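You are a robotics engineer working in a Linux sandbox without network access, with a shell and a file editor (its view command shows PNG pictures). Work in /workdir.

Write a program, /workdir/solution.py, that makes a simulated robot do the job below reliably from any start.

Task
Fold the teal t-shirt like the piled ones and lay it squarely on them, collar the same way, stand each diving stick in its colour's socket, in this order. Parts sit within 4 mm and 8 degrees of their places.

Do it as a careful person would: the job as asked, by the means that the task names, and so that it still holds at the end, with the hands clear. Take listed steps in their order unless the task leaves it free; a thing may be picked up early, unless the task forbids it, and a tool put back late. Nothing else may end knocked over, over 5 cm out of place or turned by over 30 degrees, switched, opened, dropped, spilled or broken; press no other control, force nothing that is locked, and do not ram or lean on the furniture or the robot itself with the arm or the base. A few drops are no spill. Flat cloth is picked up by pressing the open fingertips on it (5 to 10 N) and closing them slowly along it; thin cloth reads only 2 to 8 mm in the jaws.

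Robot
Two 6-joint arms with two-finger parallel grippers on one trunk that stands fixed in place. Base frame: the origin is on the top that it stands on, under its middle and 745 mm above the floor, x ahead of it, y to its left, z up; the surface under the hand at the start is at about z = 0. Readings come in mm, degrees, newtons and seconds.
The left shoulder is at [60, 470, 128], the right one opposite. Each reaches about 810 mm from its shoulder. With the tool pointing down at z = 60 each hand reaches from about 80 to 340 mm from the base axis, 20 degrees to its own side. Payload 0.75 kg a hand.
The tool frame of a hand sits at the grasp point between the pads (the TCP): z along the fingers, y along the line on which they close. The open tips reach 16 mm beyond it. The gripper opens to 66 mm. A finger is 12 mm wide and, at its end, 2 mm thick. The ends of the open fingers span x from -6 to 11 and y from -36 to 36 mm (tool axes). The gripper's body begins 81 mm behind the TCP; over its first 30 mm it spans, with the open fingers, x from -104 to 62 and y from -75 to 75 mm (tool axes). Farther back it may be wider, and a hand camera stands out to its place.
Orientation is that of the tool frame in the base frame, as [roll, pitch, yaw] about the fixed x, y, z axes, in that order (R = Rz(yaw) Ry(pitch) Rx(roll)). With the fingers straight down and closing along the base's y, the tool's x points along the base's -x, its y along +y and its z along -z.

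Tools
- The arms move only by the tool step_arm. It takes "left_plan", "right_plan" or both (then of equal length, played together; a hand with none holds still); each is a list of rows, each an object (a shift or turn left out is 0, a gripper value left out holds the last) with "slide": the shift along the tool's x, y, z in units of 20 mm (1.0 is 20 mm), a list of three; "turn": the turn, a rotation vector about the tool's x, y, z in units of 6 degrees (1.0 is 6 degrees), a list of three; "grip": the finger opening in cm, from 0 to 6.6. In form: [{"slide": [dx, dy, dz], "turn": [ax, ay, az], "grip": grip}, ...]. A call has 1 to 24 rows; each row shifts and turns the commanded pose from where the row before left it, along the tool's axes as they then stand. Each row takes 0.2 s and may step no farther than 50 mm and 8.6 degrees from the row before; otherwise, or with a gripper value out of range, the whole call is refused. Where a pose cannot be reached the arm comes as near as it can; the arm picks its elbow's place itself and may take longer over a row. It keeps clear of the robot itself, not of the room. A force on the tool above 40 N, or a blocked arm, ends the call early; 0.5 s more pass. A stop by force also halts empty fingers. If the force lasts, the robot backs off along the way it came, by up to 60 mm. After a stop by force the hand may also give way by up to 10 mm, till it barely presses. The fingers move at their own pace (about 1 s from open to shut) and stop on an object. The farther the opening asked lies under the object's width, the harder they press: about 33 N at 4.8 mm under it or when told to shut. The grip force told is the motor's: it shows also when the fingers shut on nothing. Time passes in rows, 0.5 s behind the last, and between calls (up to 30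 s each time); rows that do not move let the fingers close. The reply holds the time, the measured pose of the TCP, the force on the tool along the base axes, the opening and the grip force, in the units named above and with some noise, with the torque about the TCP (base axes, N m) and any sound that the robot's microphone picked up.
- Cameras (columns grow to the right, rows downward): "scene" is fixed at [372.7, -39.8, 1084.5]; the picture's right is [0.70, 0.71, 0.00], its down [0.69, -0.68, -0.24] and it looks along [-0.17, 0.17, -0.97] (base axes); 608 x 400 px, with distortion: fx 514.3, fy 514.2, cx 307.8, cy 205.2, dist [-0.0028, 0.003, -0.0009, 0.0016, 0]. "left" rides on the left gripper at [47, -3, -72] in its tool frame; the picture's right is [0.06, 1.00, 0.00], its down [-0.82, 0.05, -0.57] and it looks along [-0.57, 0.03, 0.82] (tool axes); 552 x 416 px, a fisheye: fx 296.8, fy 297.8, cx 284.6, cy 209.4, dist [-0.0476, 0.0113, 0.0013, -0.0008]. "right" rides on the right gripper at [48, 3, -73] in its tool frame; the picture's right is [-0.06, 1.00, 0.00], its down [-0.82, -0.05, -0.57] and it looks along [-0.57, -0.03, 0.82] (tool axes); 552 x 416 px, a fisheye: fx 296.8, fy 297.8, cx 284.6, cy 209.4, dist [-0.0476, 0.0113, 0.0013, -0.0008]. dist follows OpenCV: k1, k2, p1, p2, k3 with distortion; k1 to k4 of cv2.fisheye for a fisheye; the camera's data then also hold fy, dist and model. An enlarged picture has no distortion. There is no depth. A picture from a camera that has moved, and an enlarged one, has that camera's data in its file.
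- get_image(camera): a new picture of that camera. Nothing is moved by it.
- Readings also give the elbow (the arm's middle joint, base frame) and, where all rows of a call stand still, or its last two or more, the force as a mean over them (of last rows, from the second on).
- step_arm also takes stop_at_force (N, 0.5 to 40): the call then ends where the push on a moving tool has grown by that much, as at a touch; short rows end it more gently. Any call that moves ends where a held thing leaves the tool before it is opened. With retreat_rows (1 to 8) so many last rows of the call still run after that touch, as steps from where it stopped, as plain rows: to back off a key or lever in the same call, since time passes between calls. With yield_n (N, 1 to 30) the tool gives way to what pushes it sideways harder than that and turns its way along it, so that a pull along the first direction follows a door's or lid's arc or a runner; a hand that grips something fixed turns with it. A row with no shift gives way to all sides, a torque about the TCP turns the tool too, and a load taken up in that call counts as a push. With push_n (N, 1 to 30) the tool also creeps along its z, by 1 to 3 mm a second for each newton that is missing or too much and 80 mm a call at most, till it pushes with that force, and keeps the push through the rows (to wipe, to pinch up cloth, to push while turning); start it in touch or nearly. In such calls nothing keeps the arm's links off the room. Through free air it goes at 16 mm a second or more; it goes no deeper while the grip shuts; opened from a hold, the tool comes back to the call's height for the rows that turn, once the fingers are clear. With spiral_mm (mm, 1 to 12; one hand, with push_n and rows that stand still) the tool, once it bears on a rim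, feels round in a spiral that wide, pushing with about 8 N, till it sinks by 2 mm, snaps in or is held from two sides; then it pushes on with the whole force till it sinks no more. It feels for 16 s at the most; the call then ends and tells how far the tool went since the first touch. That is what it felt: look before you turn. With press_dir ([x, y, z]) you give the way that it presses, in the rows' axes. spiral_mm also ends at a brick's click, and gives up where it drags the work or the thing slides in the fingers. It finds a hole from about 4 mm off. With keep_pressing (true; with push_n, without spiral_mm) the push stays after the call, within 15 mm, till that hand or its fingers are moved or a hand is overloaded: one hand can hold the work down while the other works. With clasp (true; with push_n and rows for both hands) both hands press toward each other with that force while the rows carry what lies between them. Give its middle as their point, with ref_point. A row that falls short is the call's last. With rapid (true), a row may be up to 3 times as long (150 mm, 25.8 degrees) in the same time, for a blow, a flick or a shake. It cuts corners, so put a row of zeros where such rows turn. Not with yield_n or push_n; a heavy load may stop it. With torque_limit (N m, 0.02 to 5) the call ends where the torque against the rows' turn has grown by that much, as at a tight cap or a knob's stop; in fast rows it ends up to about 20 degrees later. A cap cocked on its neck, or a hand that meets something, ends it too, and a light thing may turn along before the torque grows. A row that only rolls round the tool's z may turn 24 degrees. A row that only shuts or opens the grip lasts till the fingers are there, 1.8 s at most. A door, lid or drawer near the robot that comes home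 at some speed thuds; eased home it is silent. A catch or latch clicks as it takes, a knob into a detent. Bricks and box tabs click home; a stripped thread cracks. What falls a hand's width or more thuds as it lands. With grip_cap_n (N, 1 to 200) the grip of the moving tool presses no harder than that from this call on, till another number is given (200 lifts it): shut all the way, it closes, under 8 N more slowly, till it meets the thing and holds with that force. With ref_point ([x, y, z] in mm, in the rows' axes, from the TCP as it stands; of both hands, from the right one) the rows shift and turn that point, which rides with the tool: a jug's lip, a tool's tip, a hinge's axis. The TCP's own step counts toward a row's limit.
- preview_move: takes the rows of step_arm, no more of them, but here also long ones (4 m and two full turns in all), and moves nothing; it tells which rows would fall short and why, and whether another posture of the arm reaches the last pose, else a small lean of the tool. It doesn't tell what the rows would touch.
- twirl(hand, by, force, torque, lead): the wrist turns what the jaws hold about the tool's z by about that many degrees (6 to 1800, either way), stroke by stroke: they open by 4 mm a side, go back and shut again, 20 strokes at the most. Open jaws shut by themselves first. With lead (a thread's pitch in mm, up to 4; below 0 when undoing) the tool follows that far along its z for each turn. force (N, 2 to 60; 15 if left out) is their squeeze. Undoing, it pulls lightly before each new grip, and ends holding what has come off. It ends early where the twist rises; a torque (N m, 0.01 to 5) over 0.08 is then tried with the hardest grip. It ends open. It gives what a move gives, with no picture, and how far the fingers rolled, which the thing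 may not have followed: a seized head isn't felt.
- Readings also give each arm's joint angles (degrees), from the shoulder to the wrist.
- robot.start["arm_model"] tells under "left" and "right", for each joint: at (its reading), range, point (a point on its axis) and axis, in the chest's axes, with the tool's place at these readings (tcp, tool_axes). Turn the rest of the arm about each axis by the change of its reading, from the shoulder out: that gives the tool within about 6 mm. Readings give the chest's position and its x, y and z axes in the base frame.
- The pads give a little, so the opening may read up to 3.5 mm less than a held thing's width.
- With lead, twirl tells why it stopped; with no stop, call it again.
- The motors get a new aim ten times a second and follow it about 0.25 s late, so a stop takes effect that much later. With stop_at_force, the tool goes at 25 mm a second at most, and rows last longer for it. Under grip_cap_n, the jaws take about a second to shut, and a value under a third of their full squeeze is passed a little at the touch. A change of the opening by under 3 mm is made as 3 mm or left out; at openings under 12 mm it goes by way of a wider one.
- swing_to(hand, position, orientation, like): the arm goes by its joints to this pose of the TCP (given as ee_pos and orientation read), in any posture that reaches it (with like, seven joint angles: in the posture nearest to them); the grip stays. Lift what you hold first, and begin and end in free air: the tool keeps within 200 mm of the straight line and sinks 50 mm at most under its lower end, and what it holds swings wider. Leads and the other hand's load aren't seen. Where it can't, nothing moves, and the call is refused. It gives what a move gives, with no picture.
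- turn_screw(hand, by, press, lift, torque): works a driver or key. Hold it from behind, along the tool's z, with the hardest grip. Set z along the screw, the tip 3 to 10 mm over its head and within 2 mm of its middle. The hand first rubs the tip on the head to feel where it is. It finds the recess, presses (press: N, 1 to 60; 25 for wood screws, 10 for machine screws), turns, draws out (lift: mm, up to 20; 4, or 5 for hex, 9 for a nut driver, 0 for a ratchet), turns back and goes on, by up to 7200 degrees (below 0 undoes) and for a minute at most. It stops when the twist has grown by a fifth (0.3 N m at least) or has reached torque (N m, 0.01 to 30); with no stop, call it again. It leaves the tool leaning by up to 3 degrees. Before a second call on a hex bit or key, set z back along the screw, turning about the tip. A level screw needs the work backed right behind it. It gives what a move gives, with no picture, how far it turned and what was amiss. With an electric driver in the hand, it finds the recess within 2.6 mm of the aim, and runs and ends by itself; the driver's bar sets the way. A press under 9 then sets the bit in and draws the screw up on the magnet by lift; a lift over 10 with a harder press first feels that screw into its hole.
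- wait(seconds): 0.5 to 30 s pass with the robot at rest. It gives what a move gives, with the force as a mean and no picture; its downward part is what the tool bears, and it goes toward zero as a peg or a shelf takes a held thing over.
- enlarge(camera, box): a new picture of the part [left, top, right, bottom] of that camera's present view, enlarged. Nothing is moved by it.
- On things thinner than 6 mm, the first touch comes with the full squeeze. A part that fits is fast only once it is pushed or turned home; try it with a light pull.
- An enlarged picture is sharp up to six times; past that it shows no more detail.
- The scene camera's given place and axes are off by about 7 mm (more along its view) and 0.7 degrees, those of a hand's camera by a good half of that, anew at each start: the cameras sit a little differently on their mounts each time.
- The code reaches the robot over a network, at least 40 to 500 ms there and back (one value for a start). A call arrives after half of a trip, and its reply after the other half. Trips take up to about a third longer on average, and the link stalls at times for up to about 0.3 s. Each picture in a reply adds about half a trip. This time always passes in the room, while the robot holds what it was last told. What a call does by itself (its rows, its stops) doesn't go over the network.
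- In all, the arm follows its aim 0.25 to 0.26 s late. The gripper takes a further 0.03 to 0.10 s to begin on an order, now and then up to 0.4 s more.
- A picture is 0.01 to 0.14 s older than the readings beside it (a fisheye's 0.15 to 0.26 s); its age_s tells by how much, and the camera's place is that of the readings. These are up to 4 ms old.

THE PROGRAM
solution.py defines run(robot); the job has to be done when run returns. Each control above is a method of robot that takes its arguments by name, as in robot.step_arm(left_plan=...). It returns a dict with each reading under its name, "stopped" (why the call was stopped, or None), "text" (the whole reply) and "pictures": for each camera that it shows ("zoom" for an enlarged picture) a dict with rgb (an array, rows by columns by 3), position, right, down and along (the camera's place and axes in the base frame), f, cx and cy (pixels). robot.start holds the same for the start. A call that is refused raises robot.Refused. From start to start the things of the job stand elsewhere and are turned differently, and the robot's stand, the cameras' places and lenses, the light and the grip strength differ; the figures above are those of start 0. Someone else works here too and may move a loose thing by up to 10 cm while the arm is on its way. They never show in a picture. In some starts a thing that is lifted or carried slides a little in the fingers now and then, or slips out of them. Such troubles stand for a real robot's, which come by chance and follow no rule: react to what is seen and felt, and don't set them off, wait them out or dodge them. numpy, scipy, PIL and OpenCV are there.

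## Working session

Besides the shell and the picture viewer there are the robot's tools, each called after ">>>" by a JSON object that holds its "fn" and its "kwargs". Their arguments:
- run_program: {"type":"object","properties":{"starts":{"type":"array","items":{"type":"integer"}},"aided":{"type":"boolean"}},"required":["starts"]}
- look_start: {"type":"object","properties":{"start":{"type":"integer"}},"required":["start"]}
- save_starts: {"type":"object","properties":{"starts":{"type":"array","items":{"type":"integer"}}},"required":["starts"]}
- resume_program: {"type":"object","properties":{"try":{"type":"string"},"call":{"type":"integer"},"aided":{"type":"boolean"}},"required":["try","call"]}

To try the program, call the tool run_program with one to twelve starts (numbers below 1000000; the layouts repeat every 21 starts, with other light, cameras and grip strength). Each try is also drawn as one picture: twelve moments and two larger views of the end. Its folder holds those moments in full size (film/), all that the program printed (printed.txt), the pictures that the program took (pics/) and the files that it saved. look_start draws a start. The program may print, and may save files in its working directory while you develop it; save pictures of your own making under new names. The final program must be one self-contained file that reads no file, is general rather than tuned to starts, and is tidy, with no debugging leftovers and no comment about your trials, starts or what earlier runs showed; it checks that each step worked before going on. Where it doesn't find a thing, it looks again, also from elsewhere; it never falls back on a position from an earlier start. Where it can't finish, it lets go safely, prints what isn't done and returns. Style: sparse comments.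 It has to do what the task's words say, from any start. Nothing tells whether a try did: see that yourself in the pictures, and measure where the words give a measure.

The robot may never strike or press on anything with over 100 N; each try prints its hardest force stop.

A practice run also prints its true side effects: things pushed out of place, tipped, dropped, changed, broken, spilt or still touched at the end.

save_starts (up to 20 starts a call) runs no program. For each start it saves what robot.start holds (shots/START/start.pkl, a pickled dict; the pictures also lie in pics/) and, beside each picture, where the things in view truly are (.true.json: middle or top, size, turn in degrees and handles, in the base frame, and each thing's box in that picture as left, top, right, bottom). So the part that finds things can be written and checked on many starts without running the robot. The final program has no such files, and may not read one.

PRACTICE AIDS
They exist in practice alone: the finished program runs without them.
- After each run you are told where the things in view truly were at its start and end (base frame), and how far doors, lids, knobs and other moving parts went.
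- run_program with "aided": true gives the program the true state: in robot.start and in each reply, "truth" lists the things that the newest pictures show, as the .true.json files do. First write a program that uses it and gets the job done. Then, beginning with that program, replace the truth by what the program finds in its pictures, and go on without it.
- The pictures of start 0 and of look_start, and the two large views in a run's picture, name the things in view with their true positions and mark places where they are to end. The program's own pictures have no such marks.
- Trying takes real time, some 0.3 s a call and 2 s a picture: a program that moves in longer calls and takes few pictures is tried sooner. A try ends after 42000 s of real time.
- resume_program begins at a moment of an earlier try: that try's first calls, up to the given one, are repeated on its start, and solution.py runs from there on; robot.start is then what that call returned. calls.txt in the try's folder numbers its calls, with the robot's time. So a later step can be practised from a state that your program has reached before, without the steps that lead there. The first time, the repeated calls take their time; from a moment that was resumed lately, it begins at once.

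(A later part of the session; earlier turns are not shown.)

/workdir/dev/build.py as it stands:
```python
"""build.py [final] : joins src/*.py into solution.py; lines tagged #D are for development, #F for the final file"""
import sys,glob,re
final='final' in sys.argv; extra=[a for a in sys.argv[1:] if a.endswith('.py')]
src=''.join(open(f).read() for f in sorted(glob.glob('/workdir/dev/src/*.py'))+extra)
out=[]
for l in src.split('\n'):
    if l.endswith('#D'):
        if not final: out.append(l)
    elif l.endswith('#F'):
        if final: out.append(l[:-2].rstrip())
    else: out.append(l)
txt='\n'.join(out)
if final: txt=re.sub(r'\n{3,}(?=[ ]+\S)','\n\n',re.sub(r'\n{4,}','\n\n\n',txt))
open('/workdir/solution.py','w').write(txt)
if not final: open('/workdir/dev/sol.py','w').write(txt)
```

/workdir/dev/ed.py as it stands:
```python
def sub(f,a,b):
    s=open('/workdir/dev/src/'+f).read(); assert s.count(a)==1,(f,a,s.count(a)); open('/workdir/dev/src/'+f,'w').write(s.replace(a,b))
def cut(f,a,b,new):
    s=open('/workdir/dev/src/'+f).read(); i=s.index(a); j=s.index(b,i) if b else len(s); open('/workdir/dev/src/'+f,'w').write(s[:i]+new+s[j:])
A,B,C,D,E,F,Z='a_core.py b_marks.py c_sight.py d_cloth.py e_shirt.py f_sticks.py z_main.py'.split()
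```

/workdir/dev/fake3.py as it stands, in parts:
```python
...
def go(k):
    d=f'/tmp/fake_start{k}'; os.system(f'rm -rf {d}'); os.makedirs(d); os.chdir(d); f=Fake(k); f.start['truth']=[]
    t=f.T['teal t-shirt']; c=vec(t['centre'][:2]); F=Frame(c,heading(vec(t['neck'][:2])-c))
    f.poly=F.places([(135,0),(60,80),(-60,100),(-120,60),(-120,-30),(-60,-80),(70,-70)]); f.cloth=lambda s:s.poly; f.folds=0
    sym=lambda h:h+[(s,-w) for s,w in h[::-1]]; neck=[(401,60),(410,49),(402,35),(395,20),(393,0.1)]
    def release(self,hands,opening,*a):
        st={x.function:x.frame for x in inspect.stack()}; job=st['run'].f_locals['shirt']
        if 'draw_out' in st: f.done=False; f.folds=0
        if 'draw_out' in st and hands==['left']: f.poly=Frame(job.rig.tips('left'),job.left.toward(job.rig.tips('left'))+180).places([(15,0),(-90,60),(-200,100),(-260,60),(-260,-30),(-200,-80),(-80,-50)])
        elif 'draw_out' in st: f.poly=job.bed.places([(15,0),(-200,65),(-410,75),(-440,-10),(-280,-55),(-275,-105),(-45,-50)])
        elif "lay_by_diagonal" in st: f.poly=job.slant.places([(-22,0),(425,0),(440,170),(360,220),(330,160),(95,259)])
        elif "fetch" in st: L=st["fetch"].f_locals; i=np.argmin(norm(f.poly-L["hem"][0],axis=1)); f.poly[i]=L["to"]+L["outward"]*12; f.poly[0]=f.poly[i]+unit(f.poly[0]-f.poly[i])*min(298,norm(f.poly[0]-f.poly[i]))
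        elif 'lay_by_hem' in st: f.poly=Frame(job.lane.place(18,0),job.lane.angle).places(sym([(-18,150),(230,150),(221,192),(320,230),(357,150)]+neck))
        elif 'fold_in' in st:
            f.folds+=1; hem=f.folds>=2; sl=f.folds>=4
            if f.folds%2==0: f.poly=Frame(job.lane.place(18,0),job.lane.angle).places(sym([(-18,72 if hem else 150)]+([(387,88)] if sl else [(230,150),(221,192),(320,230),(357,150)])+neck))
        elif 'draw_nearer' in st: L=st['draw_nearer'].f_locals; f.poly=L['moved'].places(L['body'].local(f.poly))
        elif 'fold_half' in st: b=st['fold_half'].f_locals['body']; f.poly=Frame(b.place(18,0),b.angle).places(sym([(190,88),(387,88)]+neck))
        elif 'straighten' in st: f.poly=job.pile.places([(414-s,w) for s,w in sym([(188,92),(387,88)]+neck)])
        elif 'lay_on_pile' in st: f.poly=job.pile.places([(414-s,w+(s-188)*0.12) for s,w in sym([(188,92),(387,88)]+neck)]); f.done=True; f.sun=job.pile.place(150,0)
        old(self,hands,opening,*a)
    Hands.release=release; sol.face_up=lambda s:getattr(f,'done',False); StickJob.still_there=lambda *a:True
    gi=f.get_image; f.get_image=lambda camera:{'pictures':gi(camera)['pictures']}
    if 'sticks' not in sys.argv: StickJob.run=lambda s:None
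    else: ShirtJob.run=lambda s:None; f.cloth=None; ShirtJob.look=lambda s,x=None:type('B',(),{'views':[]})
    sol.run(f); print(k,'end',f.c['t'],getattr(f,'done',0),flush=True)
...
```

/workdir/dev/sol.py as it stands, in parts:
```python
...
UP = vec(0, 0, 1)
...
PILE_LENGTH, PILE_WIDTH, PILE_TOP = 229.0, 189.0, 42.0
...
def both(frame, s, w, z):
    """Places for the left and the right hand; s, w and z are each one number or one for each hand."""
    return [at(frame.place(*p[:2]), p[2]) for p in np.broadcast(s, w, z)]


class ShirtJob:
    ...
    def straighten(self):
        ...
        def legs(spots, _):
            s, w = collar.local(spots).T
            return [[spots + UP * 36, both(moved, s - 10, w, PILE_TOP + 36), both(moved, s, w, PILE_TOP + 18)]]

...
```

```bash
cd /workdir/dev; sed -i 's/    Hands.release=release; /    Rig.peek=lambda s:None; Hands.release=release; /' fake3.py
(python fake3.py 1 > /tmp/f1.txt 2>&1 &  python fake3.py 6 > /tmp/f2.txt 2>&1; wait); cat /tmp/f1.txt /tmp/f2.txt; sed -n '/TRANSFER/,$p' /tmp/fake_start1/log.txt | cut -c1-220
```

```text
1 end 422.6 True
6 end 412.8 True
[185 t=279.4 r=31] TRANSFER size 221.0 178.2 angle -1.0
[185 t=279.4 r=31]   grips [-198.4, -196.4] [50.6, -46.5] free [191.9, 190.9] start -25
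[185 t=279.4 r=32]   plan left cost 57.6 far 694 twist,lean,fwd [-8, 35, 4] [0, 34, -24]
[185 t=279.4 r=33]   plan right cost 18.5 far 394 twist,lean,fwd [0, -20, 19] [0, -20, -37]
[185 t=279.4 r=33]   grips [-198.4, -196.4] [50.6, -46.5] free [191.9, 190.9] start -5
[185 t=279.4 r=33]   plan left cost 57.4 far 694 twist,lean,fwd [-8, 35, 4] [0, 34, -24]
[185 t=279.4 r=34]   plan right cost 18.4 far 394 twist,lean,fwd [0, -20, 19] [0, -20, -37]
[185 t=279.4 r=34]   grips [-198.4, -196.4] [50.6, -46.5] free [191.9, 190.9] start 15
[185 t=279.4 r=35]   plan left cost 57.3 far 694 twist,lean,fwd [-8, 35, 4] [0, 34, -24]
[185 t=279.4 r=35]   plan right cost 16.8 far 394 twist,lean,fwd [0, -20, 19] [0, -20, -37]
[185 t=279.4 r=35]   grips [-198.4, -196.4] [50.6, -46.5] free [191.9, 190.9] start -25
[185 t=279.4 r=36]   plan left cost 57.6 far 694 twist,lean,fwd [-8, 35, 4] [0, 34, -24]
[185 t=279.4 r=37]   plan right cost 18.5 far 394 twist,lean,fwd [0, -20, 19] [0, -20, -37]
[187 t=282.1 r=37]   hover right [19.1, 35.9, 95.9] edge off 2.8 shift [0.0, -1.0]
[189 t=285.2 r=37]   hover left [14.5, 51.3, -42.8] edge off -4.0 shift [4.3, -0.6]
[190 t=286.3 r=37]    want left [378.0, -150.0, 11.3] at [378.0, -150.0, 11.3]
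[191 t=288.8 r=37] shut l:[378, -150, 1] F[0, 1, 0] w3 g0.0 
[192 t=289.7 r=37] shut again l:[378, -150, 1] F[0, 1, 0] w3 g0.0 
[193 t=290.8 r=37] shut anew l:[378, -150, 1] F[0, 1, 0] w3 g0.0 
[194 t=291.9 r=37] shut anew l:[378, -150, 1] F[0, 1, 0] w3 g0.0 
[194 t=291.9 r=37]    want right [384.0, -247.0, 13.4] at [384.0, -247.0, 13.4]
[195 t=294.4 r=37] shut r:[384, -247, 3] F[0, 0, 0] w3 g0.0 
[196 t=295.3 r=37] shut again r:[384, -247, 3] F[0, 0, 0] w3 g0.0 
[197 t=296.4 r=37] shut anew r:[384, -247, 3] F[0, 0, 0] w3 g0.0 
[198 t=297.5 r=37] shut anew r:[384, -247, 3] F[0, 0, 0] w3 g0.0 
[201 t=300.2 r=37]    want left [382.0, -146.0, 12.2] at [382.0, -146.0, 12.2]
[202 t=302.7 r=37] shut l:[382, -146, 1] F[0, 1, 0] w3 g0.0 
[203 t=303.6 r=37] shut again l:[382, -146, 1] F[0, 1, 0] w3 g0.0 
[204 t=304.7 r=37] shut anew l:[382, -146, 1] F[0, 1, 0] w3 g0.0 
[205 t=305.8 r=37] shut anew l:[382, -146, 1] F[0, 1, 0] w3 g0.0 
[205 t=305.8 r=37]    want right [388.4, -244.8, 15.2] at [388.4, -244.8, 15.2]
[206 t=308.3 r=37] shut r:[388, -245, 3] F[0, 0, 0] w3 g0.0 
[207 t=309.2 r=37] shut again r:[388, -245, 3] F[0, 0, 0] w3 g0.0 
[208 t=310.3 r=37] shut anew r:[388, -245, 3] F[0, 0, 0] w3 g0.0 
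[209 t=311.4 r=37] shut anew r:[388, -245, 3] F[0, 0, 0] w3 g0.0 
[212 t=314.3 r=37]    want left [382.0, -146.0, 12.2] at [382.0, -146.0, 12.2]
[213 t=316.8 r=37] shut l:[382, -146, 1] F[0, 1, 0] w3 g0.0 
[214 t=317.7 r=37] shut again l:[382, -146, 1] F[0, 1, 0] w3 g0.0 
[215 t=318.8 r=37] shut anew l:[382, -146, 1] F[0, 1, 0] w3 g0.0 
[216 t=319.9 r=37] shut anew l:[382, -146, 1] F[0, 1, 0] w3 g0.0 
[216 t=319.9 r=37]    want right [388.4, -244.8, 15.2] at [388.4, -244.8, 15.2]
[217 t=322.4 r=37] shut r:[388, -245, 3] F[0, 0, 0] w3 g0.0 
[218 t=323.3 r=37] shut again r:[388, -245, 3] F[0, 0, 0] w3 g0.0 
[219 t=324.4 r=37] shut anew r:[388, -245, 3] F[0, 0, 0] w3 g0.0 
[220 t=325.5 r=37] shut anew r:[388, -245, 3] F[0, 0, 0] w3 g0.0 
[220 t=325.5 r=37]   grips [-189.8, -191.9] [53.3, -45.6] free [184.4, 185.4] start -25
[220 t=325.5 r=38]   plan left cost 57.8 far 695 twist,lean,fwd [-8, 35, 4] [0, 34, -24]
[220 t=325.5 r=38]   plan right cost 18.1 far 398 twist,lean,fwd [0, -20, 19] [0, -20, -37]
[222 t=333.1 r=38] carried l:[76, 89, 216] F[0, 1, 0] w3 g0.0 r:[80, -10, 217] F[0, 0, 0] w3 g0.0 
[222 t=333.1 r=38]    goal [75.7, 88.6, 211.4] [80.3, -10.2, 212.4] off [-0.0, -0.0, 5.0] [-0.0, 0.0, 5.0]
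[223 t=335.8 r=38] carried l:[297, 99, 66] F[0, 1, 0] w3 g0.0 r:[302, 0, 66] F[0, 0, 0] w3 g0.0 
[223 t=335.8 r=38]    goal [296.8, 99.0, 66.0] [302.4, 0.2, 66.0] off [-0.0, -0.0, 0.0] [0.0, -0.0, 0.0]
[224 t=336.7 r=38]    nudged right [382.0, -19.0, 160.5] [382.0, -19.0, 160.5] 12.0
[239 t=357.6 r=39] survey left 6 area 37668 cut 0
[240 t=359.1 r=39] RESULT size [228.5, 187.6] overhang far,left,near,right [-1.8, 13.6, -7.2, -1.4] angle -4.0 shape l,w,fill,collar,turn,sun,crease [2.5, 6.3, 67.3, 23.5, 31.3, 46.0, 0.0] place [104.4, 32.7, 50.0] 1.563
[240 t=359.1 r=39]    TRUE None None
[242 t=362.2 r=39] oblique
[244 t=364.5 r=39] oblique
[245 t=366.6 r=39] STRAIGHTEN? collar [6.5, 23.9] 0.1 fold [227.2, 2.5] below 10.3 goal [2.0, 6.4] turn 1.7
[245 t=366.6 r=39]   plan left cost 9.4 far 370 twist,lean,fwd [8, 20, -3] [0, 20, -9]
[245 t=366.6 r=39]   plan right cost 2.4 far 484 twist,lean,fwd [0, -34, 0] [0, -34, 0]
[245 t=366.6 r=39] STRAIGHTEN [[24.0, 72.1], [25.8, -25.1]]
[245 t=366.6 r=39]   plan left cost 9.4 far 370 twist,lean,fwd [8, 20, -3] [0, 20, -9]
[245 t=366.6 r=39]   plan right cost 2.4 far 484 twist,lean,fwd [0, -34, 0] [0, -34, 0]
[247 t=370.9 r=39]   hover right [17.6, 35.2, -29.8] edge off -2.0 shift [0.3, 3.2]
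[249 t=375.0 r=40]   hover left [7.9, 51.6, 157.9] edge off 4.3938 shift [-1.3, 1.7]
[250 t=376.1 r=40]    want left [124.0, 107.0, 47.1] at [124.0, 107.0, 47.1]
[251 t=378.6 r=40] shut l:[124, 107, 7] F[0, 1, 0] w3 g0.0 
[252 t=379.5 r=40] shut again l:[124, 107, 7] F[0, 1, 0] w3 g0.0 
[253 t=380.6 r=40] shut anew l:[124, 107, 7] F[0, 1, 0] w3 g0.0 
[254 t=381.7 r=40] shut anew l:[124, 107, 7] F[0, 1, 0] w3 g0.0 
[254 t=381.7 r=40]    want right [134.3, 11.7, 49.0] at [134.3, 11.7, 49.0]
[255 t=384.2 r=40] shut r:[134, 12, 9] F[0, 0, 0] w3 g0.0 
[256 t=385.1 r=40] shut again r:[134, 12, 9] F[0, 0, 0] w3 g0.0 
[257 t=386.2 r=40] shut anew r:[134, 12, 9] F[0, 0, 0] w3 g0.0 
[258 t=387.3 r=40] shut anew r:[134, 12, 9] F[0, 0, 0] w3 g0.0 
[258 t=387.3 r=40]   plan left cost 9.4 far 368 twist,lean,fwd [8, 20, -3] [0, 20, -9]
[258 t=387.3 r=40]   plan right cost 2.4 far 488 twist,lean,fwd [0, -34, 0] [0, -34, 0]
[259 t=389.6 r=40] carried l:[119, 90, 65] F[0, 1, 0] w3 g0.0 r:[132, -5, 65] F[0, 0, 0] w3 g0.0 
[259 t=389.6 r=40]    goal [119.1, 89.8, 60.0] [132.4, -5.2, 60.0] off [0.0, -0.0, 5.0] [0.0, -0.0, 5.0]
[275 t=410.0 r=41] survey left 6 area 37904 cut 0
[276 t=411.5 r=41] RESULT size [220.5, 188.5] overhang far,left,near,right [-1.8, 0.3, -6.7, -0.8] angle -0.5 shape l,w,fill,collar,turn,sun,crease [38.7, 2.4, 48.8, 8.9, 3.2, 1.1, 0.0] place [2.5, 30.3, 6.2] 2.2789161
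[276 t=411.5 r=41]    TRUE None None
[278 t=414.6 r=41] oblique
[280 t=416.9 r=41] oblique
[283 t=422.6 r=41] END []
```

```bash
cd /workdir/dev; python - <<'EOF'
from ed import *
sub(E,"""            return [[spots + UP * 36, both(moved, s - 10, w, PILE_TOP + 36), both(moved, s, w, PILE_TOP + 18)]]""",
"""            sliding = [both(moved, s - back, w, PILE_TOP + z) for back, z in ((10, 36), (5, 27), (0, 18))]
            return [[spots + UP * 36, sliding[0]], sliding[1:]]""")
EOF
python build.py; (python fake3.py 1 > /tmp/f1.txt 2>&1 &  python fake3.py 16 > /tmp/f2.txt 2>&1; wait); cat /tmp/f1.txt /tmp/f2.txt; grep -E "RESULT|STRAIGHT|UPSET|TROUBLE|Trace|SHORT" /tmp/fake_start1/log.txt /tmp/fake_start16/log.txt | cut -c1-200; rm -rf src_027; cp -r src src_027
```

```text
1 end 424.1 True
  low left [ 531. -133.   43.] -9
  low left [ 247. -226.   26.] -2
  low left [ 247. -226.   13.] -15
  low left [ 247. -225.   12.] -16
  low left [ 247. -226.   13.] -15
  low left [ 247. -225.   12.] -16
  low left [ 247. -226.   13.] -15
  low left [ 247. -226.   13.] -15
  low left [ 251. -224.   27.] -1
  low left [ 251. -224.   13.] -15
  low left [ 251. -223.   12.] -16
  low left [ 251. -224.   13.] -15
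  low left [ 251. -223.   12.] -16
  low left [ 251. -224.   13.] -15
  low left [ 251. -224.   13.] -15
  low left [ 251. -224.   27.] -1
  low left [ 251. -224.   13.] -15
  low left [ 251. -223.   12.] -16
  low left [ 251. -224.   13.] -15
  low left [ 251. -223.   12.] -16
  low left [ 251. -224.   13.] -15
16 end 443.6 True
/tmp/fake_start1/log.txt:[240 t=359.1 r=35] RESULT size [228.5, 187.6] overhang far,left,near,right [-1.8, 13.6, -7.2, -1.4] angle -4.0 shape l,w,fill,collar,turn,sun,crease [2.5, 6.3, 67.3, 23.5, 31.
/tmp/fake_start1/log.txt:[245 t=366.6 r=35] STRAIGHTEN? collar [6.5, 23.9] 0.1 fold [227.2, 2.5] below 10.3 goal [2.0, 6.4] turn 1.7
/tmp/fake_start1/log.txt:[245 t=366.6 r=35] STRAIGHTEN [[24.0, 72.1], [25.8, -25.1]]
/tmp/fake_start1/log.txt:[277 t=413.0 r=37] RESULT size [220.5, 188.5] overhang far,left,near,right [-1.8, 0.3, -6.7, -0.8] angle -0.5 shape l,w,fill,collar,turn,sun,crease [38.7, 2.4, 48.8, 8.9, 3.2,
/tmp/fake_start16/log.txt:[251 t=379.8 r=35] RESULT size [229.1, 188.7] overhang far,left,near,right [-4.4, 15.7, -7.3, -1.3] angle -4.5 shape l,w,fill,collar,turn,sun,crease [0.6, 1.4, 73.3, 24.1, 42
/tmp/fake_start16/log.txt:[256 t=387.3 r=35] STRAIGHTEN? collar [6.7, 26.1] 1.0 fold [224.6, 2.9] below 9.7 goal [2.0, 6.3] turn 1.7
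/tmp/fake_start16/log.txt:[256 t=387.3 r=35] STRAIGHTEN [[22.4, 73.5], [22.4, -23.8]]
/tmp/fake_start16/log.txt:[288 t=432.5 r=37] RESULT size [220.1, 188.7] overhang far,left,near,right [-4.5, -0.3, -4.5, -0.0] angle 0.5 shape l,w,fill,collar,turn,sun,crease [40.7, 1.3, 51.4, 13.6, 15
```

>>> {"fn": "run_program", "kwargs": {"starts": [273,274,276,278,279,281,284,287,289,290,291,292], "aided": true}}

```text
start 273: the program ran to its end; ended at 516 s after 273 calls; force stops 0; side effects: none; picture: runs/027_start273/film.png
truly, at the start (base frame, mm): teal t-shirt middle [369.0, -128.0, 26.0], its own corners (two of the hem, then the upper outer ends) [[351.0, -121.0, 1.0], [385.0, -179.0, 1.0], [407.0, -215.0, 5.0], [302.0, -55.0, 1.0]], the middle of its top edge [370.0, -243.0, 1.0], 24% lying open; red diving stick middle [468.0, 410.0, 8.0], turned -30.0 degrees; yellow diving stick middle [521.0, 219.0, 8.0], turned 127.0 degrees; green diving stick middle [369.0, 235.0, 8.0], turned -38.0 degrees; blue diving stick middle [519.0, 444.0, 8.0], turned 0.0 degrees; pink diving stick middle [411.0, 403.0, 8.0], turned 88.0 degrees; purple diving stick middle [445.0, 158.0, 8.0], turned 153.0 degrees; diving stick stand middle [295.0, 435.0, 18.0], turned -180.0 degrees; folded white t-shirt middle [172.0, 189.0, 31.0], turned 79.0 degrees; folded orange t-shirt middle [175.0, 201.0, 10.0], turned 76.0 degrees
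truly, at the end (base frame, mm): teal t-shirt middle [187.0, 186.0, 57.0], its own corners (two of the hem, then the upper outer ends) [[87.0, 182.0, 51.0], [115.0, 228.0, 55.0], [137.0, 213.0, 59.0], [204.0, 245.0, 53.0]], the middle of its top edge [71.0, 217.0, 43.0], 25% lying open; red diving stick middle [468.0, 410.0, 8.0], turned -30.0 degrees; yellow diving stick middle [521.0, 219.0, 8.0], turned 127.0 degrees; green diving stick middle [369.0, 235.0, 8.0], turned -38.0 degrees; blue diving stick middle [519.0, 444.0, 8.0], turned 0.0 degrees; pink diving stick middle [411.0, 403.0, 8.0], turned 88.0 degrees; purple diving stick middle [445.0, 158.0, 8.0], turned 153.0 degrees; diving stick stand middle [295.0, 435.0, 18.0], turned -180.0 degrees
Not done (t-shirt): the t-shirt does not lie neatly on the pile

start 274: the program ran to its end; ended at 530 s after 274 calls; force stops 0; side effects: none; picture: runs/027_start274/film.png
truly, at the start (base frame, mm): teal t-shirt middle [274.0, -259.0, 26.0], its own corners (two of the hem, then the upper outer ends) [[256.0, -263.0, 1.0], [316.0, -293.0, 1.0], [354.0, -312.0, 5.0], [179.0, -234.0, 1.0]], the middle of its top edge [337.0, -356.0, 1.0], 24% lying open; red diving stick middle [468.0, 310.0, 8.0], turned -30.0 degrees; yellow diving stick middle [526.0, 62.0, 8.0], turned 125.0 degrees; green diving stick middle [382.0, 171.0, 8.0], turned -25.0 degrees; blue diving stick middle [532.0, 211.0, 8.0], turned 6.0 degrees; pink diving stick middle [409.0, 329.0, 8.0], turned 38.0 degrees; purple diving stick middle [465.0, 144.0, 8.0], turned 148.0 degrees; folded white t-shirt middle [210.0, 43.0, 31.0], turned 94.0 degrees; folded orange t-shirt middle [208.0, 49.0, 10.0],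 turned 92.0 degrees; diving stick stand middle [295.0, 335.0, 18.0], turned -180.0 degrees
truly, at the end (base frame, mm): teal t-shirt middle [227.0, 36.0, 57.0], its own corners (two of the hem, then the upper outer ends) [[150.0, -35.0, 50.0], [150.0, 131.0, 42.0], [175.0, -4.0, 60.0], [212.0, 101.0, 47.0]], the middle of its top edge [100.0, 48.0, 45.0], 29% lying open; red diving stick middle [468.0, 310.0, 8.0], turned -30.0 degrees; yellow diving stick middle [526.0, 62.0, 8.0], turned -170.0 degrees; green diving stick middle [382.0, 171.0, 8.0], turned -25.0 degrees; blue diving stick middle [532.0, 211.0, 8.0], turned 6.0 degrees; pink diving stick middle [409.0, 329.0, 8.0], turned 38.0 degrees; purple diving stick middle [465.0, 144.0, 8.0], turned 148.0 degrees; diving stick stand middle [295.0, 335.0, 18.0], turned -180.0 degrees
Not done (t-shirt): the t-shirt does not lie neatly on the pile

start 276: the program ran to its end; ended at 379 s after 206 calls; force stops 0; side effects: none; picture: runs/027_start276/film.png
truly, at the start (base frame, mm): teal t-shirt middle [328.0, -341.0, 26.0], its own corners (two of the hem, then the upper outer ends) [[309.0, -339.0, 1.0], [357.0, -386.0, 1.0], [387.0, -415.0, 5.0], [245.0, -287.0, 1.0]], the middle of its top edge [358.0, -452.0, 1.0], 24% lying open; red diving stick middle [411.0, 279.0, 8.0], turned -27.0 degrees; yellow diving stick middle [471.0, 65.0, 8.0], turned 140.0 degrees; green diving stick middle [375.0, 121.0, 8.0], turned -15.0 degrees; blue diving stick middle [468.0, 268.0, 8.0], turned 17.0 degrees; pink diving stick middle [369.0, 260.0, 8.0], turned 32.0 degrees; purple diving stick middle [383.0, -14.0, 8.0], turned -175.0 degrees; diving stick stand middle [245.0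, 285.0, 18.0], turned -180.0 degrees; folded white t-shirt middle [212.0, 83.0, 31.0], turned 94.0 degrees; folded orange t-shirt middle [210.0, 89.0, 10.0], turned 92.0 degrees
truly, at the end (base frame, mm): teal t-shirt middle [233.0, 92.0, 61.0], its own corners (two of the hem, then the upper outer ends) [[167.0, 73.0, 43.0], [189.0, 105.0, 46.0], [144.0, 53.0, 54.0], [247.0, 144.0, 51.0]], the middle of its top edge [97.0, 102.0, 42.0], 23% lying open; red diving stick middle [411.0, 279.0, 8.0], turned -27.0 degrees; yellow diving stick middle [471.0, 65.0, 8.0], turned 140.0 degrees; green diving stick middle [375.0, 121.0, 8.0], turned 167.0 degrees; blue diving stick middle [468.0, 268.0, 8.0], turned 17.0 degrees; pink diving stick middle [369.0, 260.0, 8.0], turned 32.0 degrees; purple diving stick middle [385.0, -11.0, 8.0], turned 18.0 degrees; diving stick stand middle [245.0, 285.0, 18.0], turned -180.0 degrees
Not done (t-shirt): the t-shirt does not lie neatly on the pile

start 278: the program ran to its end; ended at 335 s after 189 calls; force stops 0; side effects: none; picture: runs/027_start278/film.png
truly, at the start (base frame, mm): teal t-shirt middle [271.0, -158.0, 26.0], its own corners (two of the hem, then the upper outer ends) [[252.0, -157.0, 1.0], [302.0, -201.0, 1.0], [335.0, -229.0, 5.0], [185.0, -109.0, 1.0]], the middle of its top edge [308.0, -267.0, 1.0], 24% lying open; red diving stick middle [460.0, 346.0, 8.0], turned -33.0 degrees; yellow diving stick middle [510.0, 197.0, 8.0], turned 117.0 degrees; green diving stick middle [400.0, 123.0, 8.0], turned 3.0 degrees; blue diving stick middle [518.0, 356.0, 8.0], turned 1.0 degrees; pink diving stick middle [411.0, 352.0, 8.0], turned 26.0 degrees; purple diving stick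 middle [470.0, 210.0, 8.0], turned 162.0 degrees; folded white t-shirt middle [214.0, 91.0, 31.0], turned 113.0 degrees; diving stick stand middle [295.0, 385.0, 18.0], turned -180.0 degrees; folded orange t-shirt middle [212.0, 100.0, 10.0], turned 111.0 degrees
truly, at the end (base frame, mm): teal t-shirt middle [234.0, 95.0, 57.0], its own corners (two of the hem, then the upper outer ends) [[171.0, 6.0, 54.0], [141.0, 89.0, 47.0], [198.0, 55.0, 59.0], [243.0, 160.0, 50.0]], the middle of its top edge [111.0, 65.0, 43.0], 25% lying open; red diving stick middle [460.0, 346.0, 8.0], turned -33.0 degrees; yellow diving stick middle [510.0, 197.0, 8.0], turned 117.0 degrees; green diving stick middle [400.0, 123.0, 8.0], turned 3.0 degrees; blue diving stick middle [518.0, 356.0, 8.0], turned 1.0 degrees; pink diving stick middle [411.0, 352.0, 8.0], turned 26.0 degrees; purple diving stick middle [470.0, 210.0, 8.0], turned 162.0 degrees; diving stick stand middle [295.0, 385.0, 18.0], turned -180.0 degrees

start 279: the program ran to its end; ended at 460 s after 277 calls; force stops 0; side effects: none; picture: runs/027_start279/film.png
truly, at the start (base frame, mm): teal t-shirt middle [335.0, -319.0, 26.0], its own corners (two of the hem, then the upper outer ends) [[317.0, -326.0, 1.0], [382.0, -344.0, 1.0], [423.0, -354.0, 5.0], [236.0, -312.0, 1.0]], the middle of its top edge [415.0, -401.0, 1.0], 24% lying open; red diving stick middle [471.0, 201.0, 8.0], turned -35.0 degrees; yellow diving stick middle [513.0, 23.0, 8.0], turned 112.0 degrees; green diving stick middle [427.0, 41.0, 8.0], turned -12.0 degrees; blue diving stick middle [520.0, 256.0, 8.0], turned 16.0 degrees; pink diving stick middle [405.0, 262.0, 8.0], turned 26.0 degrees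; purple diving stick middle [470.0, 60.0, 8.0], turned 162.0 degrees; folded white t-shirt middle [226.0, 37.0, 31.0], turned 75.0 degrees; diving stick stand middle [295.0, 235.0, 18.0], turned -180.0 degrees; folded orange t-shirt middle [230.0, 46.0, 10.0], turned 72.0 degrees
truly, at the end (base frame, mm): teal t-shirt middle [240.0, 33.0, 58.0], its own corners (two of the hem, then the upper outer ends) [[168.0, 30.0, 45.0], [191.0, 50.0, 49.0], [155.0, 34.0, 53.0], [288.0, 103.0, 54.0]], the middle of its top edge [119.0, 75.0, 42.0], 24% lying open; red diving stick middle [471.0, 201.0, 8.0], turned -35.0 degrees; yellow diving stick middle [513.0, 23.0, 8.0], turned 0.0 degrees; green diving stick middle [427.0, 41.0, 8.0], turned 165.0 degrees; blue diving stick middle [520.0, 256.0, 8.0], turned 16.0 degrees; pink diving stick middle [405.0, 262.0, 8.0], turned 26.0 degrees; purple diving stick middle [470.0, 60.0, 8.0], turned 162.0 degrees
Not done (t-shirt): the t-shirt does not lie neatly on the pile

start 281: the program ran to its end; ended at 402 s after 236 calls; force stops 0; side effects: none; picture: runs/027_start281/film.png
truly, at the start (base frame, mm): teal t-shirt middle [312.0, -221.0, 26.0], its own corners (two of the hem, then the upper outer ends) [[293.0, -224.0, 1.0], [351.0, -258.0, 1.0], [387.0, -279.0, 5.0], [219.0, -189.0, 1.0]], the middle of its top edge [367.0, -322.0, 1.0], 24% lying open; red diving stick middle [469.0, 363.0, 8.0], turned -28.0 degrees; yellow diving stick middle [523.0, 161.0, 8.0], turned 132.0 degrees; green diving stick middle [418.0, 158.0, 8.0], turned 1.0 degrees; blue diving stick middle [511.0, 359.0, 8.0], turned 6.0 degrees; pink diving stick middle [400.0, 353.0, 8.0], turned 49.0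 degrees; purple diving stick middle [472.0, 223.0, 8.0], turned 164.0 degrees; folded white t-shirt middle [237.0, 120.0, 31.0], turned 93.0 degrees; folded orange t-shirt middle [236.0, 127.0, 10.0], turned 91.0 degrees; diving stick stand middle [295.0, 385.0, 18.0], turned -180.0 degrees
truly, at the end (base frame, mm): teal t-shirt middle [249.0, 111.0, 59.0], its own corners (two of the hem, then the upper outer ends) [[170.0, 97.0, 47.0], [182.0, 101.0, 46.0], [236.0, 78.0, 61.0], [211.0, 134.0, 70.0]], the middle of its top edge [137.0, 115.0, 43.0], 22% lying open; red diving stick middle [469.0, 363.0, 8.0], turned -28.0 degrees; yellow diving stick middle [523.0, 161.0, 8.0], turned 132.0 degrees; green diving stick middle [418.0, 158.0, 8.0], turned 1.0 degrees; blue diving stick middle [511.0, 359.0, 8.0], turned 6.0 degrees; pink diving stick middle [400.0, 353.0, 8.0], turned 49.0 degrees; purple diving stick middle [472.0, 223.0, 8.0], turned 164.0 degrees; diving stick stand middle [295.0, 385.0, 18.0], turned -180.0 degrees
Not done (t-shirt): the t-shirt does not lie neatly on the pile

start 284: the program ran to its end; ended at 389 s after 196 calls; force stops 0; side effects: none; picture: runs/027_start284/film.png
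truly, at the start (base frame, mm): teal t-shirt middle [376.0, -153.0, 26.0], its own corners (two of the hem, then the upper outer ends) [[357.0, -155.0, 1.0], [414.0, -191.0, 1.0], [450.0, -212.0, 5.0], [283.0, -119.0, 1.0]], the middle of its top edge [430.0, -255.0, 1.0], 24% lying open; red diving stick middle [459.0, 369.0, 8.0], turned -34.0 degrees; yellow diving stick middle [518.0, 158.0, 8.0], turned 132.0 degrees; green diving stick middle [427.0, 201.0, 8.0], turned -17.0 degrees; blue diving stick middle [507.0, 351.0, 8.0], turned -2.0 degrees; pink diving stick middle [419.0, 377.0, 8.0], turned 27.0 degrees; purple diving stick middle [470.0, 210.0, 8.0], turned 162.0 degrees; folded white t-shirt middle [240.0, 145.0, 31.0], turned 123.0 degrees; diving stick stand middle [295.0, 385.0, 18.0], turned -180.0 degrees; folded orange t-shirt middle [238.0, 156.0, 10.0], turned 121.0 degrees
truly, at the end (base frame, mm): teal t-shirt middle [271.0, 153.0, 61.0], its own corners (two of the hem, then the upper outer ends) [[231.0, 91.0, 49.0], [195.0, 123.0, 46.0], [268.0, 108.0, 60.0], [246.0, 210.0, 48.0]], the middle of its top edge [163.0, 87.0, 43.0], 23% lying open; red diving stick middle [459.0, 369.0, 8.0], turned -34.0 degrees; yellow diving stick middle [518.0, 158.0, 8.0], turned 132.0 degrees; green diving stick middle [427.0, 201.0, 8.0], turned -17.0 degrees; blue diving stick middle [507.0, 351.0, 8.0], turned -2.0 degrees; pink diving stick middle [419.0, 377.0, 8.0], turned 27.0 degrees; purple diving stick middle [470.0, 210.0, 8.0], turned 162.0 degrees; diving stick stand middle [295.0, 385.0, 18.0], turned -180.0 degrees
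Not done (t-shirt): the t-shirt does not lie neatly on the pile

start 287: the program ran to its end; ended at 439 s after 197 calls; force stops 0; side effects: none; picture: runs/027_start287/film.png
truly, at the start (base frame, mm): teal t-shirt middle [375.0, -334.0, 26.0], its own corners (two of the hem, then the upper outer ends) [[356.0, -335.0, 1.0], [411.0, -372.0, 1.0], [447.0, -395.0, 5.0], [283.0, -296.0, 1.0]], the middle of its top edge [425.0, -437.0, 1.0], 24% lying open; red diving stick middle [461.0, 286.0, 8.0], turned -34.0 degrees; yellow diving stick middle [523.0, 63.0, 8.0], turned 148.0 degrees; green diving stick middle [424.0, 66.0, 8.0], turned -11.0 degrees; blue diving stick middle [506.0, 281.0, 8.0], turned 1.0 degrees; pink diving stick middle [401.0, 305.0, 8.0], turned 40.0 degrees; purple diving stick middle [472.0, 79.0, 8.0], turned 160.0 degrees; folded white t-shirt middle [261.0, 93.0, 31.0], turned 93.0 degrees; folded orange t-shirt middle [260.0, 100.0, 10.0], turned 91.0 degrees
truly, at the end (base frame, mm): teal t-shirt middle [270.0, 87.0, 59.0], its own corners (two of the hem, then the upper outer ends) [[210.0, 67.0, 43.0], [223.0, 144.0, 44.0], [209.0, 35.0, 51.0], [218.0, 84.0, 62.0]], the middle of its top edge [139.0, 97.0, 36.0], 26% lying open; red diving stick middle [461.0, 286.0, 8.0], turned -34.0 degrees; yellow diving stick middle [523.0, 63.0, 8.0], turned 17.0 degrees; green diving stick middle [424.0, 66.0, 8.0], turned -11.0 degrees; blue diving stick middle [506.0, 281.0, 8.0], turned 1.0 degrees; pink diving stick middle [401.0, 305.0, 8.0], turned 40.0 degrees; purple diving stick middle [472.0, 79.0, 8.0], turned 160.0 degrees; diving stick stand middle [295.0, 285.0, 18.0], turned -180.0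 degrees
Not done (t-shirt): the t-shirt does not lie neatly on the pile

start 289: the program ran to its end; ended at 409 s after 249 calls; force stops 0; side effects: none; picture: runs/027_start289/film.png
truly, at the start (base frame, mm): teal t-shirt middle [336.0, -407.0, 26.0], its own corners (two of the hem, then the upper outer ends) [[317.0, -410.0, 1.0], [374.0, -445.0, 1.0], [411.0, -466.0, 5.0], [243.0, -373.0, 1.0]], the middle of its top edge [390.0, -509.0, 1.0], 24% lying open; red diving stick middle [459.0, 223.0, 8.0], turned -34.0 degrees; yellow diving stick middle [521.0, 7.0, 8.0], turned 111.0 degrees; green diving stick middle [431.0, 51.0, 8.0], turned -11.0 degrees; blue diving stick middle [516.0, 214.0, 8.0], turned 26.0 degrees; pink diving stick middle [409.0, 262.0, 8.0], turned 40.0 degrees; purple diving stick middle [469.0, 76.0, 8.0], turned 166.0 degrees; diving stick stand middle [295.0, 235.0, 18.0], turned -180.0 degrees; folded white t-shirt middle [227.0, 11.0, 31.0], turned 73.0 degrees; folded orange t-shirt middle [232.0, 18.0, 10.0], turned 71.0 degrees
truly, at the end (base frame, mm): teal t-shirt middle [237.0, 1.0, 59.0], its own corners (two of the hem, then the upper outer ends) [[165.0, -7.0, 44.0], [169.0, 48.0, 46.0], [153.0, -35.0, 55.0], [259.0, 60.0, 53.0]], the middle of its top edge [136.0, 44.0, 43.0], 24% lying open; red diving stick middle [459.0, 223.0, 8.0], turned -34.0 degrees; yellow diving stick middle [521.0, 7.0, 8.0], turned 3.0 degrees; green diving stick middle [431.0, 51.0, 8.0], turned -11.0 degrees; blue diving stick middle [516.0, 214.0, 8.0], turned 26.0 degrees; pink diving stick middle [409.0, 262.0, 8.0], turned 40.0 degrees; purple diving stick middle [469.0, 76.0, 8.0], turned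 166.0 degrees
Not done (t-shirt): the t-shirt does not lie neatly on the pile

start 290: the program ran to its end; ended at 467 s after 244 calls; force stops 0; side effects: none; picture: runs/027_start290/film.png
truly, at the start (base frame, mm): teal t-shirt middle [298.0, -63.0, 26.0], its own corners (two of the hem, then the upper outer ends) [[280.0, -67.0, 1.0], [339.0, -98.0, 1.0], [377.0, -117.0, 5.0], [203.0, -36.0, 1.0]], the middle of its top edge [360.0, -161.0, 1.0], 24% lying open; red diving stick middle [419.0, 460.0, 8.0], turned -30.0 degrees; yellow diving stick middle [469.0, 306.0, 8.0], turned 138.0 degrees; green diving stick middle [318.0, 198.0, 8.0], turned -23.0 degrees; blue diving stick middle [467.0, 455.0, 8.0], turned 3.0 degrees; pink diving stick middle [377.0, 456.0, 8.0], turned 90.0 degrees; purple diving stick middle [313.0, 336.0, 8.0], turned 144.0 degrees; diving stick stand middle [245.0, 485.0, 18.0], turned -180.0 degrees; folded white t-shirt middle [93.0, 193.0, 31.0], turned 97.0 degrees; folded orange t-shirt middle [91.0, 197.0, 10.0], turned 94.0 degrees
truly, at the end (base frame, mm): teal t-shirt middle [343.0, -183.0, 16.0], its own corners (two of the hem, then the upper outer ends) [[335.0, -256.0, 36.0], [417.0, -195.0, 12.0], [357.0, -244.0, 7.0], [356.0, -171.0, 11.0]], the middle of its top edge [468.0, -199.0, 2.0], 25% lying open; red diving stick middle [419.0, 460.0, 8.0], turned -30.0 degrees; yellow diving stick middle [469.0, 306.0, 8.0], turned 138.0 degrees; green diving stick middle [318.0, 198.0, 8.0], turned -23.0 degrees; blue diving stick middle [467.0, 455.0, 8.0], turned 3.0 degrees; pink diving stick middle [377.0, 456.0, 8.0], turned 90.0 degrees; purple diving stick middle [313.0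, 336.0, 8.0], turned 144.0 degrees; diving stick stand middle [245.0, 485.0, 18.0], turned -180.0 degrees
Not done (t-shirt): the t-shirt does not lie neatly on the pile

start 291: the program ran to its end; ended at 451 s after 226 calls; force stops 0; side effects: none; picture: runs/027_start291/film.png
truly, at the start (base frame, mm): teal t-shirt middle [326.0, -217.0, 26.0], its own corners (two of the hem, then the upper outer ends) [[308.0, -212.0, 1.0], [345.0, -267.0, 1.0], [369.0, -302.0, 5.0], [255.0, -148.0, 1.0]], the middle of its top edge [334.0, -332.0, 1.0], 24% lying open; red diving stick middle [462.0, 342.0, 8.0], turned -30.0 degrees; yellow diving stick middle [525.0, 147.0, 8.0], turned 83.0 degrees; green diving stick middle [411.0, 105.0, 8.0], turned 8.0 degrees; blue diving stick middle [522.0, 305.0, 8.0], turned 16.0 degrees; pink diving stick middle [411.0, 298.0, 8.0], turned 26.0 degrees; purple diving stick middle [469.0, 146.0, 8.0], turned 166.0 degrees; diving stick stand middle [295.0, 335.0, 18.0], turned -180.0 degrees; folded white t-shirt middle [204.0, 67.0, 31.0], turned 74.0 degrees; folded orange t-shirt middle [209.0, 75.0, 10.0], turned 71.0 degrees
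truly, at the end (base frame, mm): teal t-shirt middle [218.0, 62.0, 61.0], its own corners (two of the hem, then the upper outer ends) [[160.0, 71.0, 43.0], [179.0, 96.0, 44.0], [137.0, 58.0, 49.0], [240.0, 127.0, 54.0]], the middle of its top edge [101.0, 115.0, 43.0], 22% lying open; red diving stick middle [462.0, 342.0, 8.0], turned -30.0 degrees; yellow diving stick middle [525.0, 147.0, 8.0], turned 83.0 degrees; green diving stick middle [411.0, 105.0, 8.0], turned 8.0 degrees; blue diving stick middle [522.0, 305.0, 8.0], turned 16.0 degrees; pink diving stick middle [411.0, 298.0, 8.0], turned 26.0 degrees; purple diving stick middle [469.0, 146.0, 8.0], turned 166.0 degrees; diving stick stand middle [295.0, 335.0, 18.0], turned -180.0 degrees
Not done (t-shirt): the t-shirt does not lie neatly on the pile

start 292: the program ran to its end; ended at 417 s after 200 calls; force stops 0; side effects: none; picture: runs/027_start292/film.png
truly, at the start (base frame, mm): teal t-shirt middle [348.0, -272.0, 26.0], its own corners (two of the hem, then the upper outer ends) [[329.0, -269.0, 1.0], [373.0, -320.0, 1.0], [401.0, -351.0, 5.0], [270.0, -212.0, 1.0]], the middle of its top edge [369.0, -386.0, 1.0], 24% lying open; red diving stick middle [463.0, 300.0, 8.0], turned -32.0 degrees; yellow diving stick middle [521.0, 150.0, 8.0], turned 89.0 degrees; green diving stick middle [414.0, 105.0, 8.0], turned -2.0 degrees; blue diving stick middle [510.0, 304.0, 8.0], turned -3.0 degrees; pink diving stick middle [412.0, 299.0, 8.0], turned 107.0 degrees; purple diving stick middle [472.0, 90.0, 8.0], turned 169.0 degrees; folded white t-shirt middle [220.0, 27.0, 31.0], turned 109.0 degrees; folded orange t-shirt middle [218.0, 32.0, 10.0], turned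 106.0 degrees; diving stick stand middle [295.0, 335.0, 18.0], turned -180.0 degrees
truly, at the end (base frame, mm): teal t-shirt middle [246.0, 41.0, 62.0], its own corners (two of the hem, then the upper outer ends) [[210.0, -14.0, 46.0], [186.0, 51.0, 52.0], [203.0, 36.0, 63.0], [259.0, 83.0, 52.0]], the middle of its top edge [110.0, 33.0, 43.0], 21% lying open; red diving stick middle [463.0, 300.0, 8.0], turned -32.0 degrees; yellow diving stick middle [521.0, 150.0, 8.0], turned 89.0 degrees; green diving stick middle [414.0, 105.0, 8.0], turned -2.0 degrees; blue diving stick middle [510.0, 304.0, 8.0], turned -3.0 degrees; pink diving stick middle [412.0, 299.0, 8.0], turned 107.0 degrees; purple diving stick middle [472.0, 90.0, 8.0], turned -164.0 degrees; diving stick stand middle [295.0, 335.0, 18.0], turned -180.0 degrees
Not done (t-shirt): the t-shirt does not lie neatly on the pile
```

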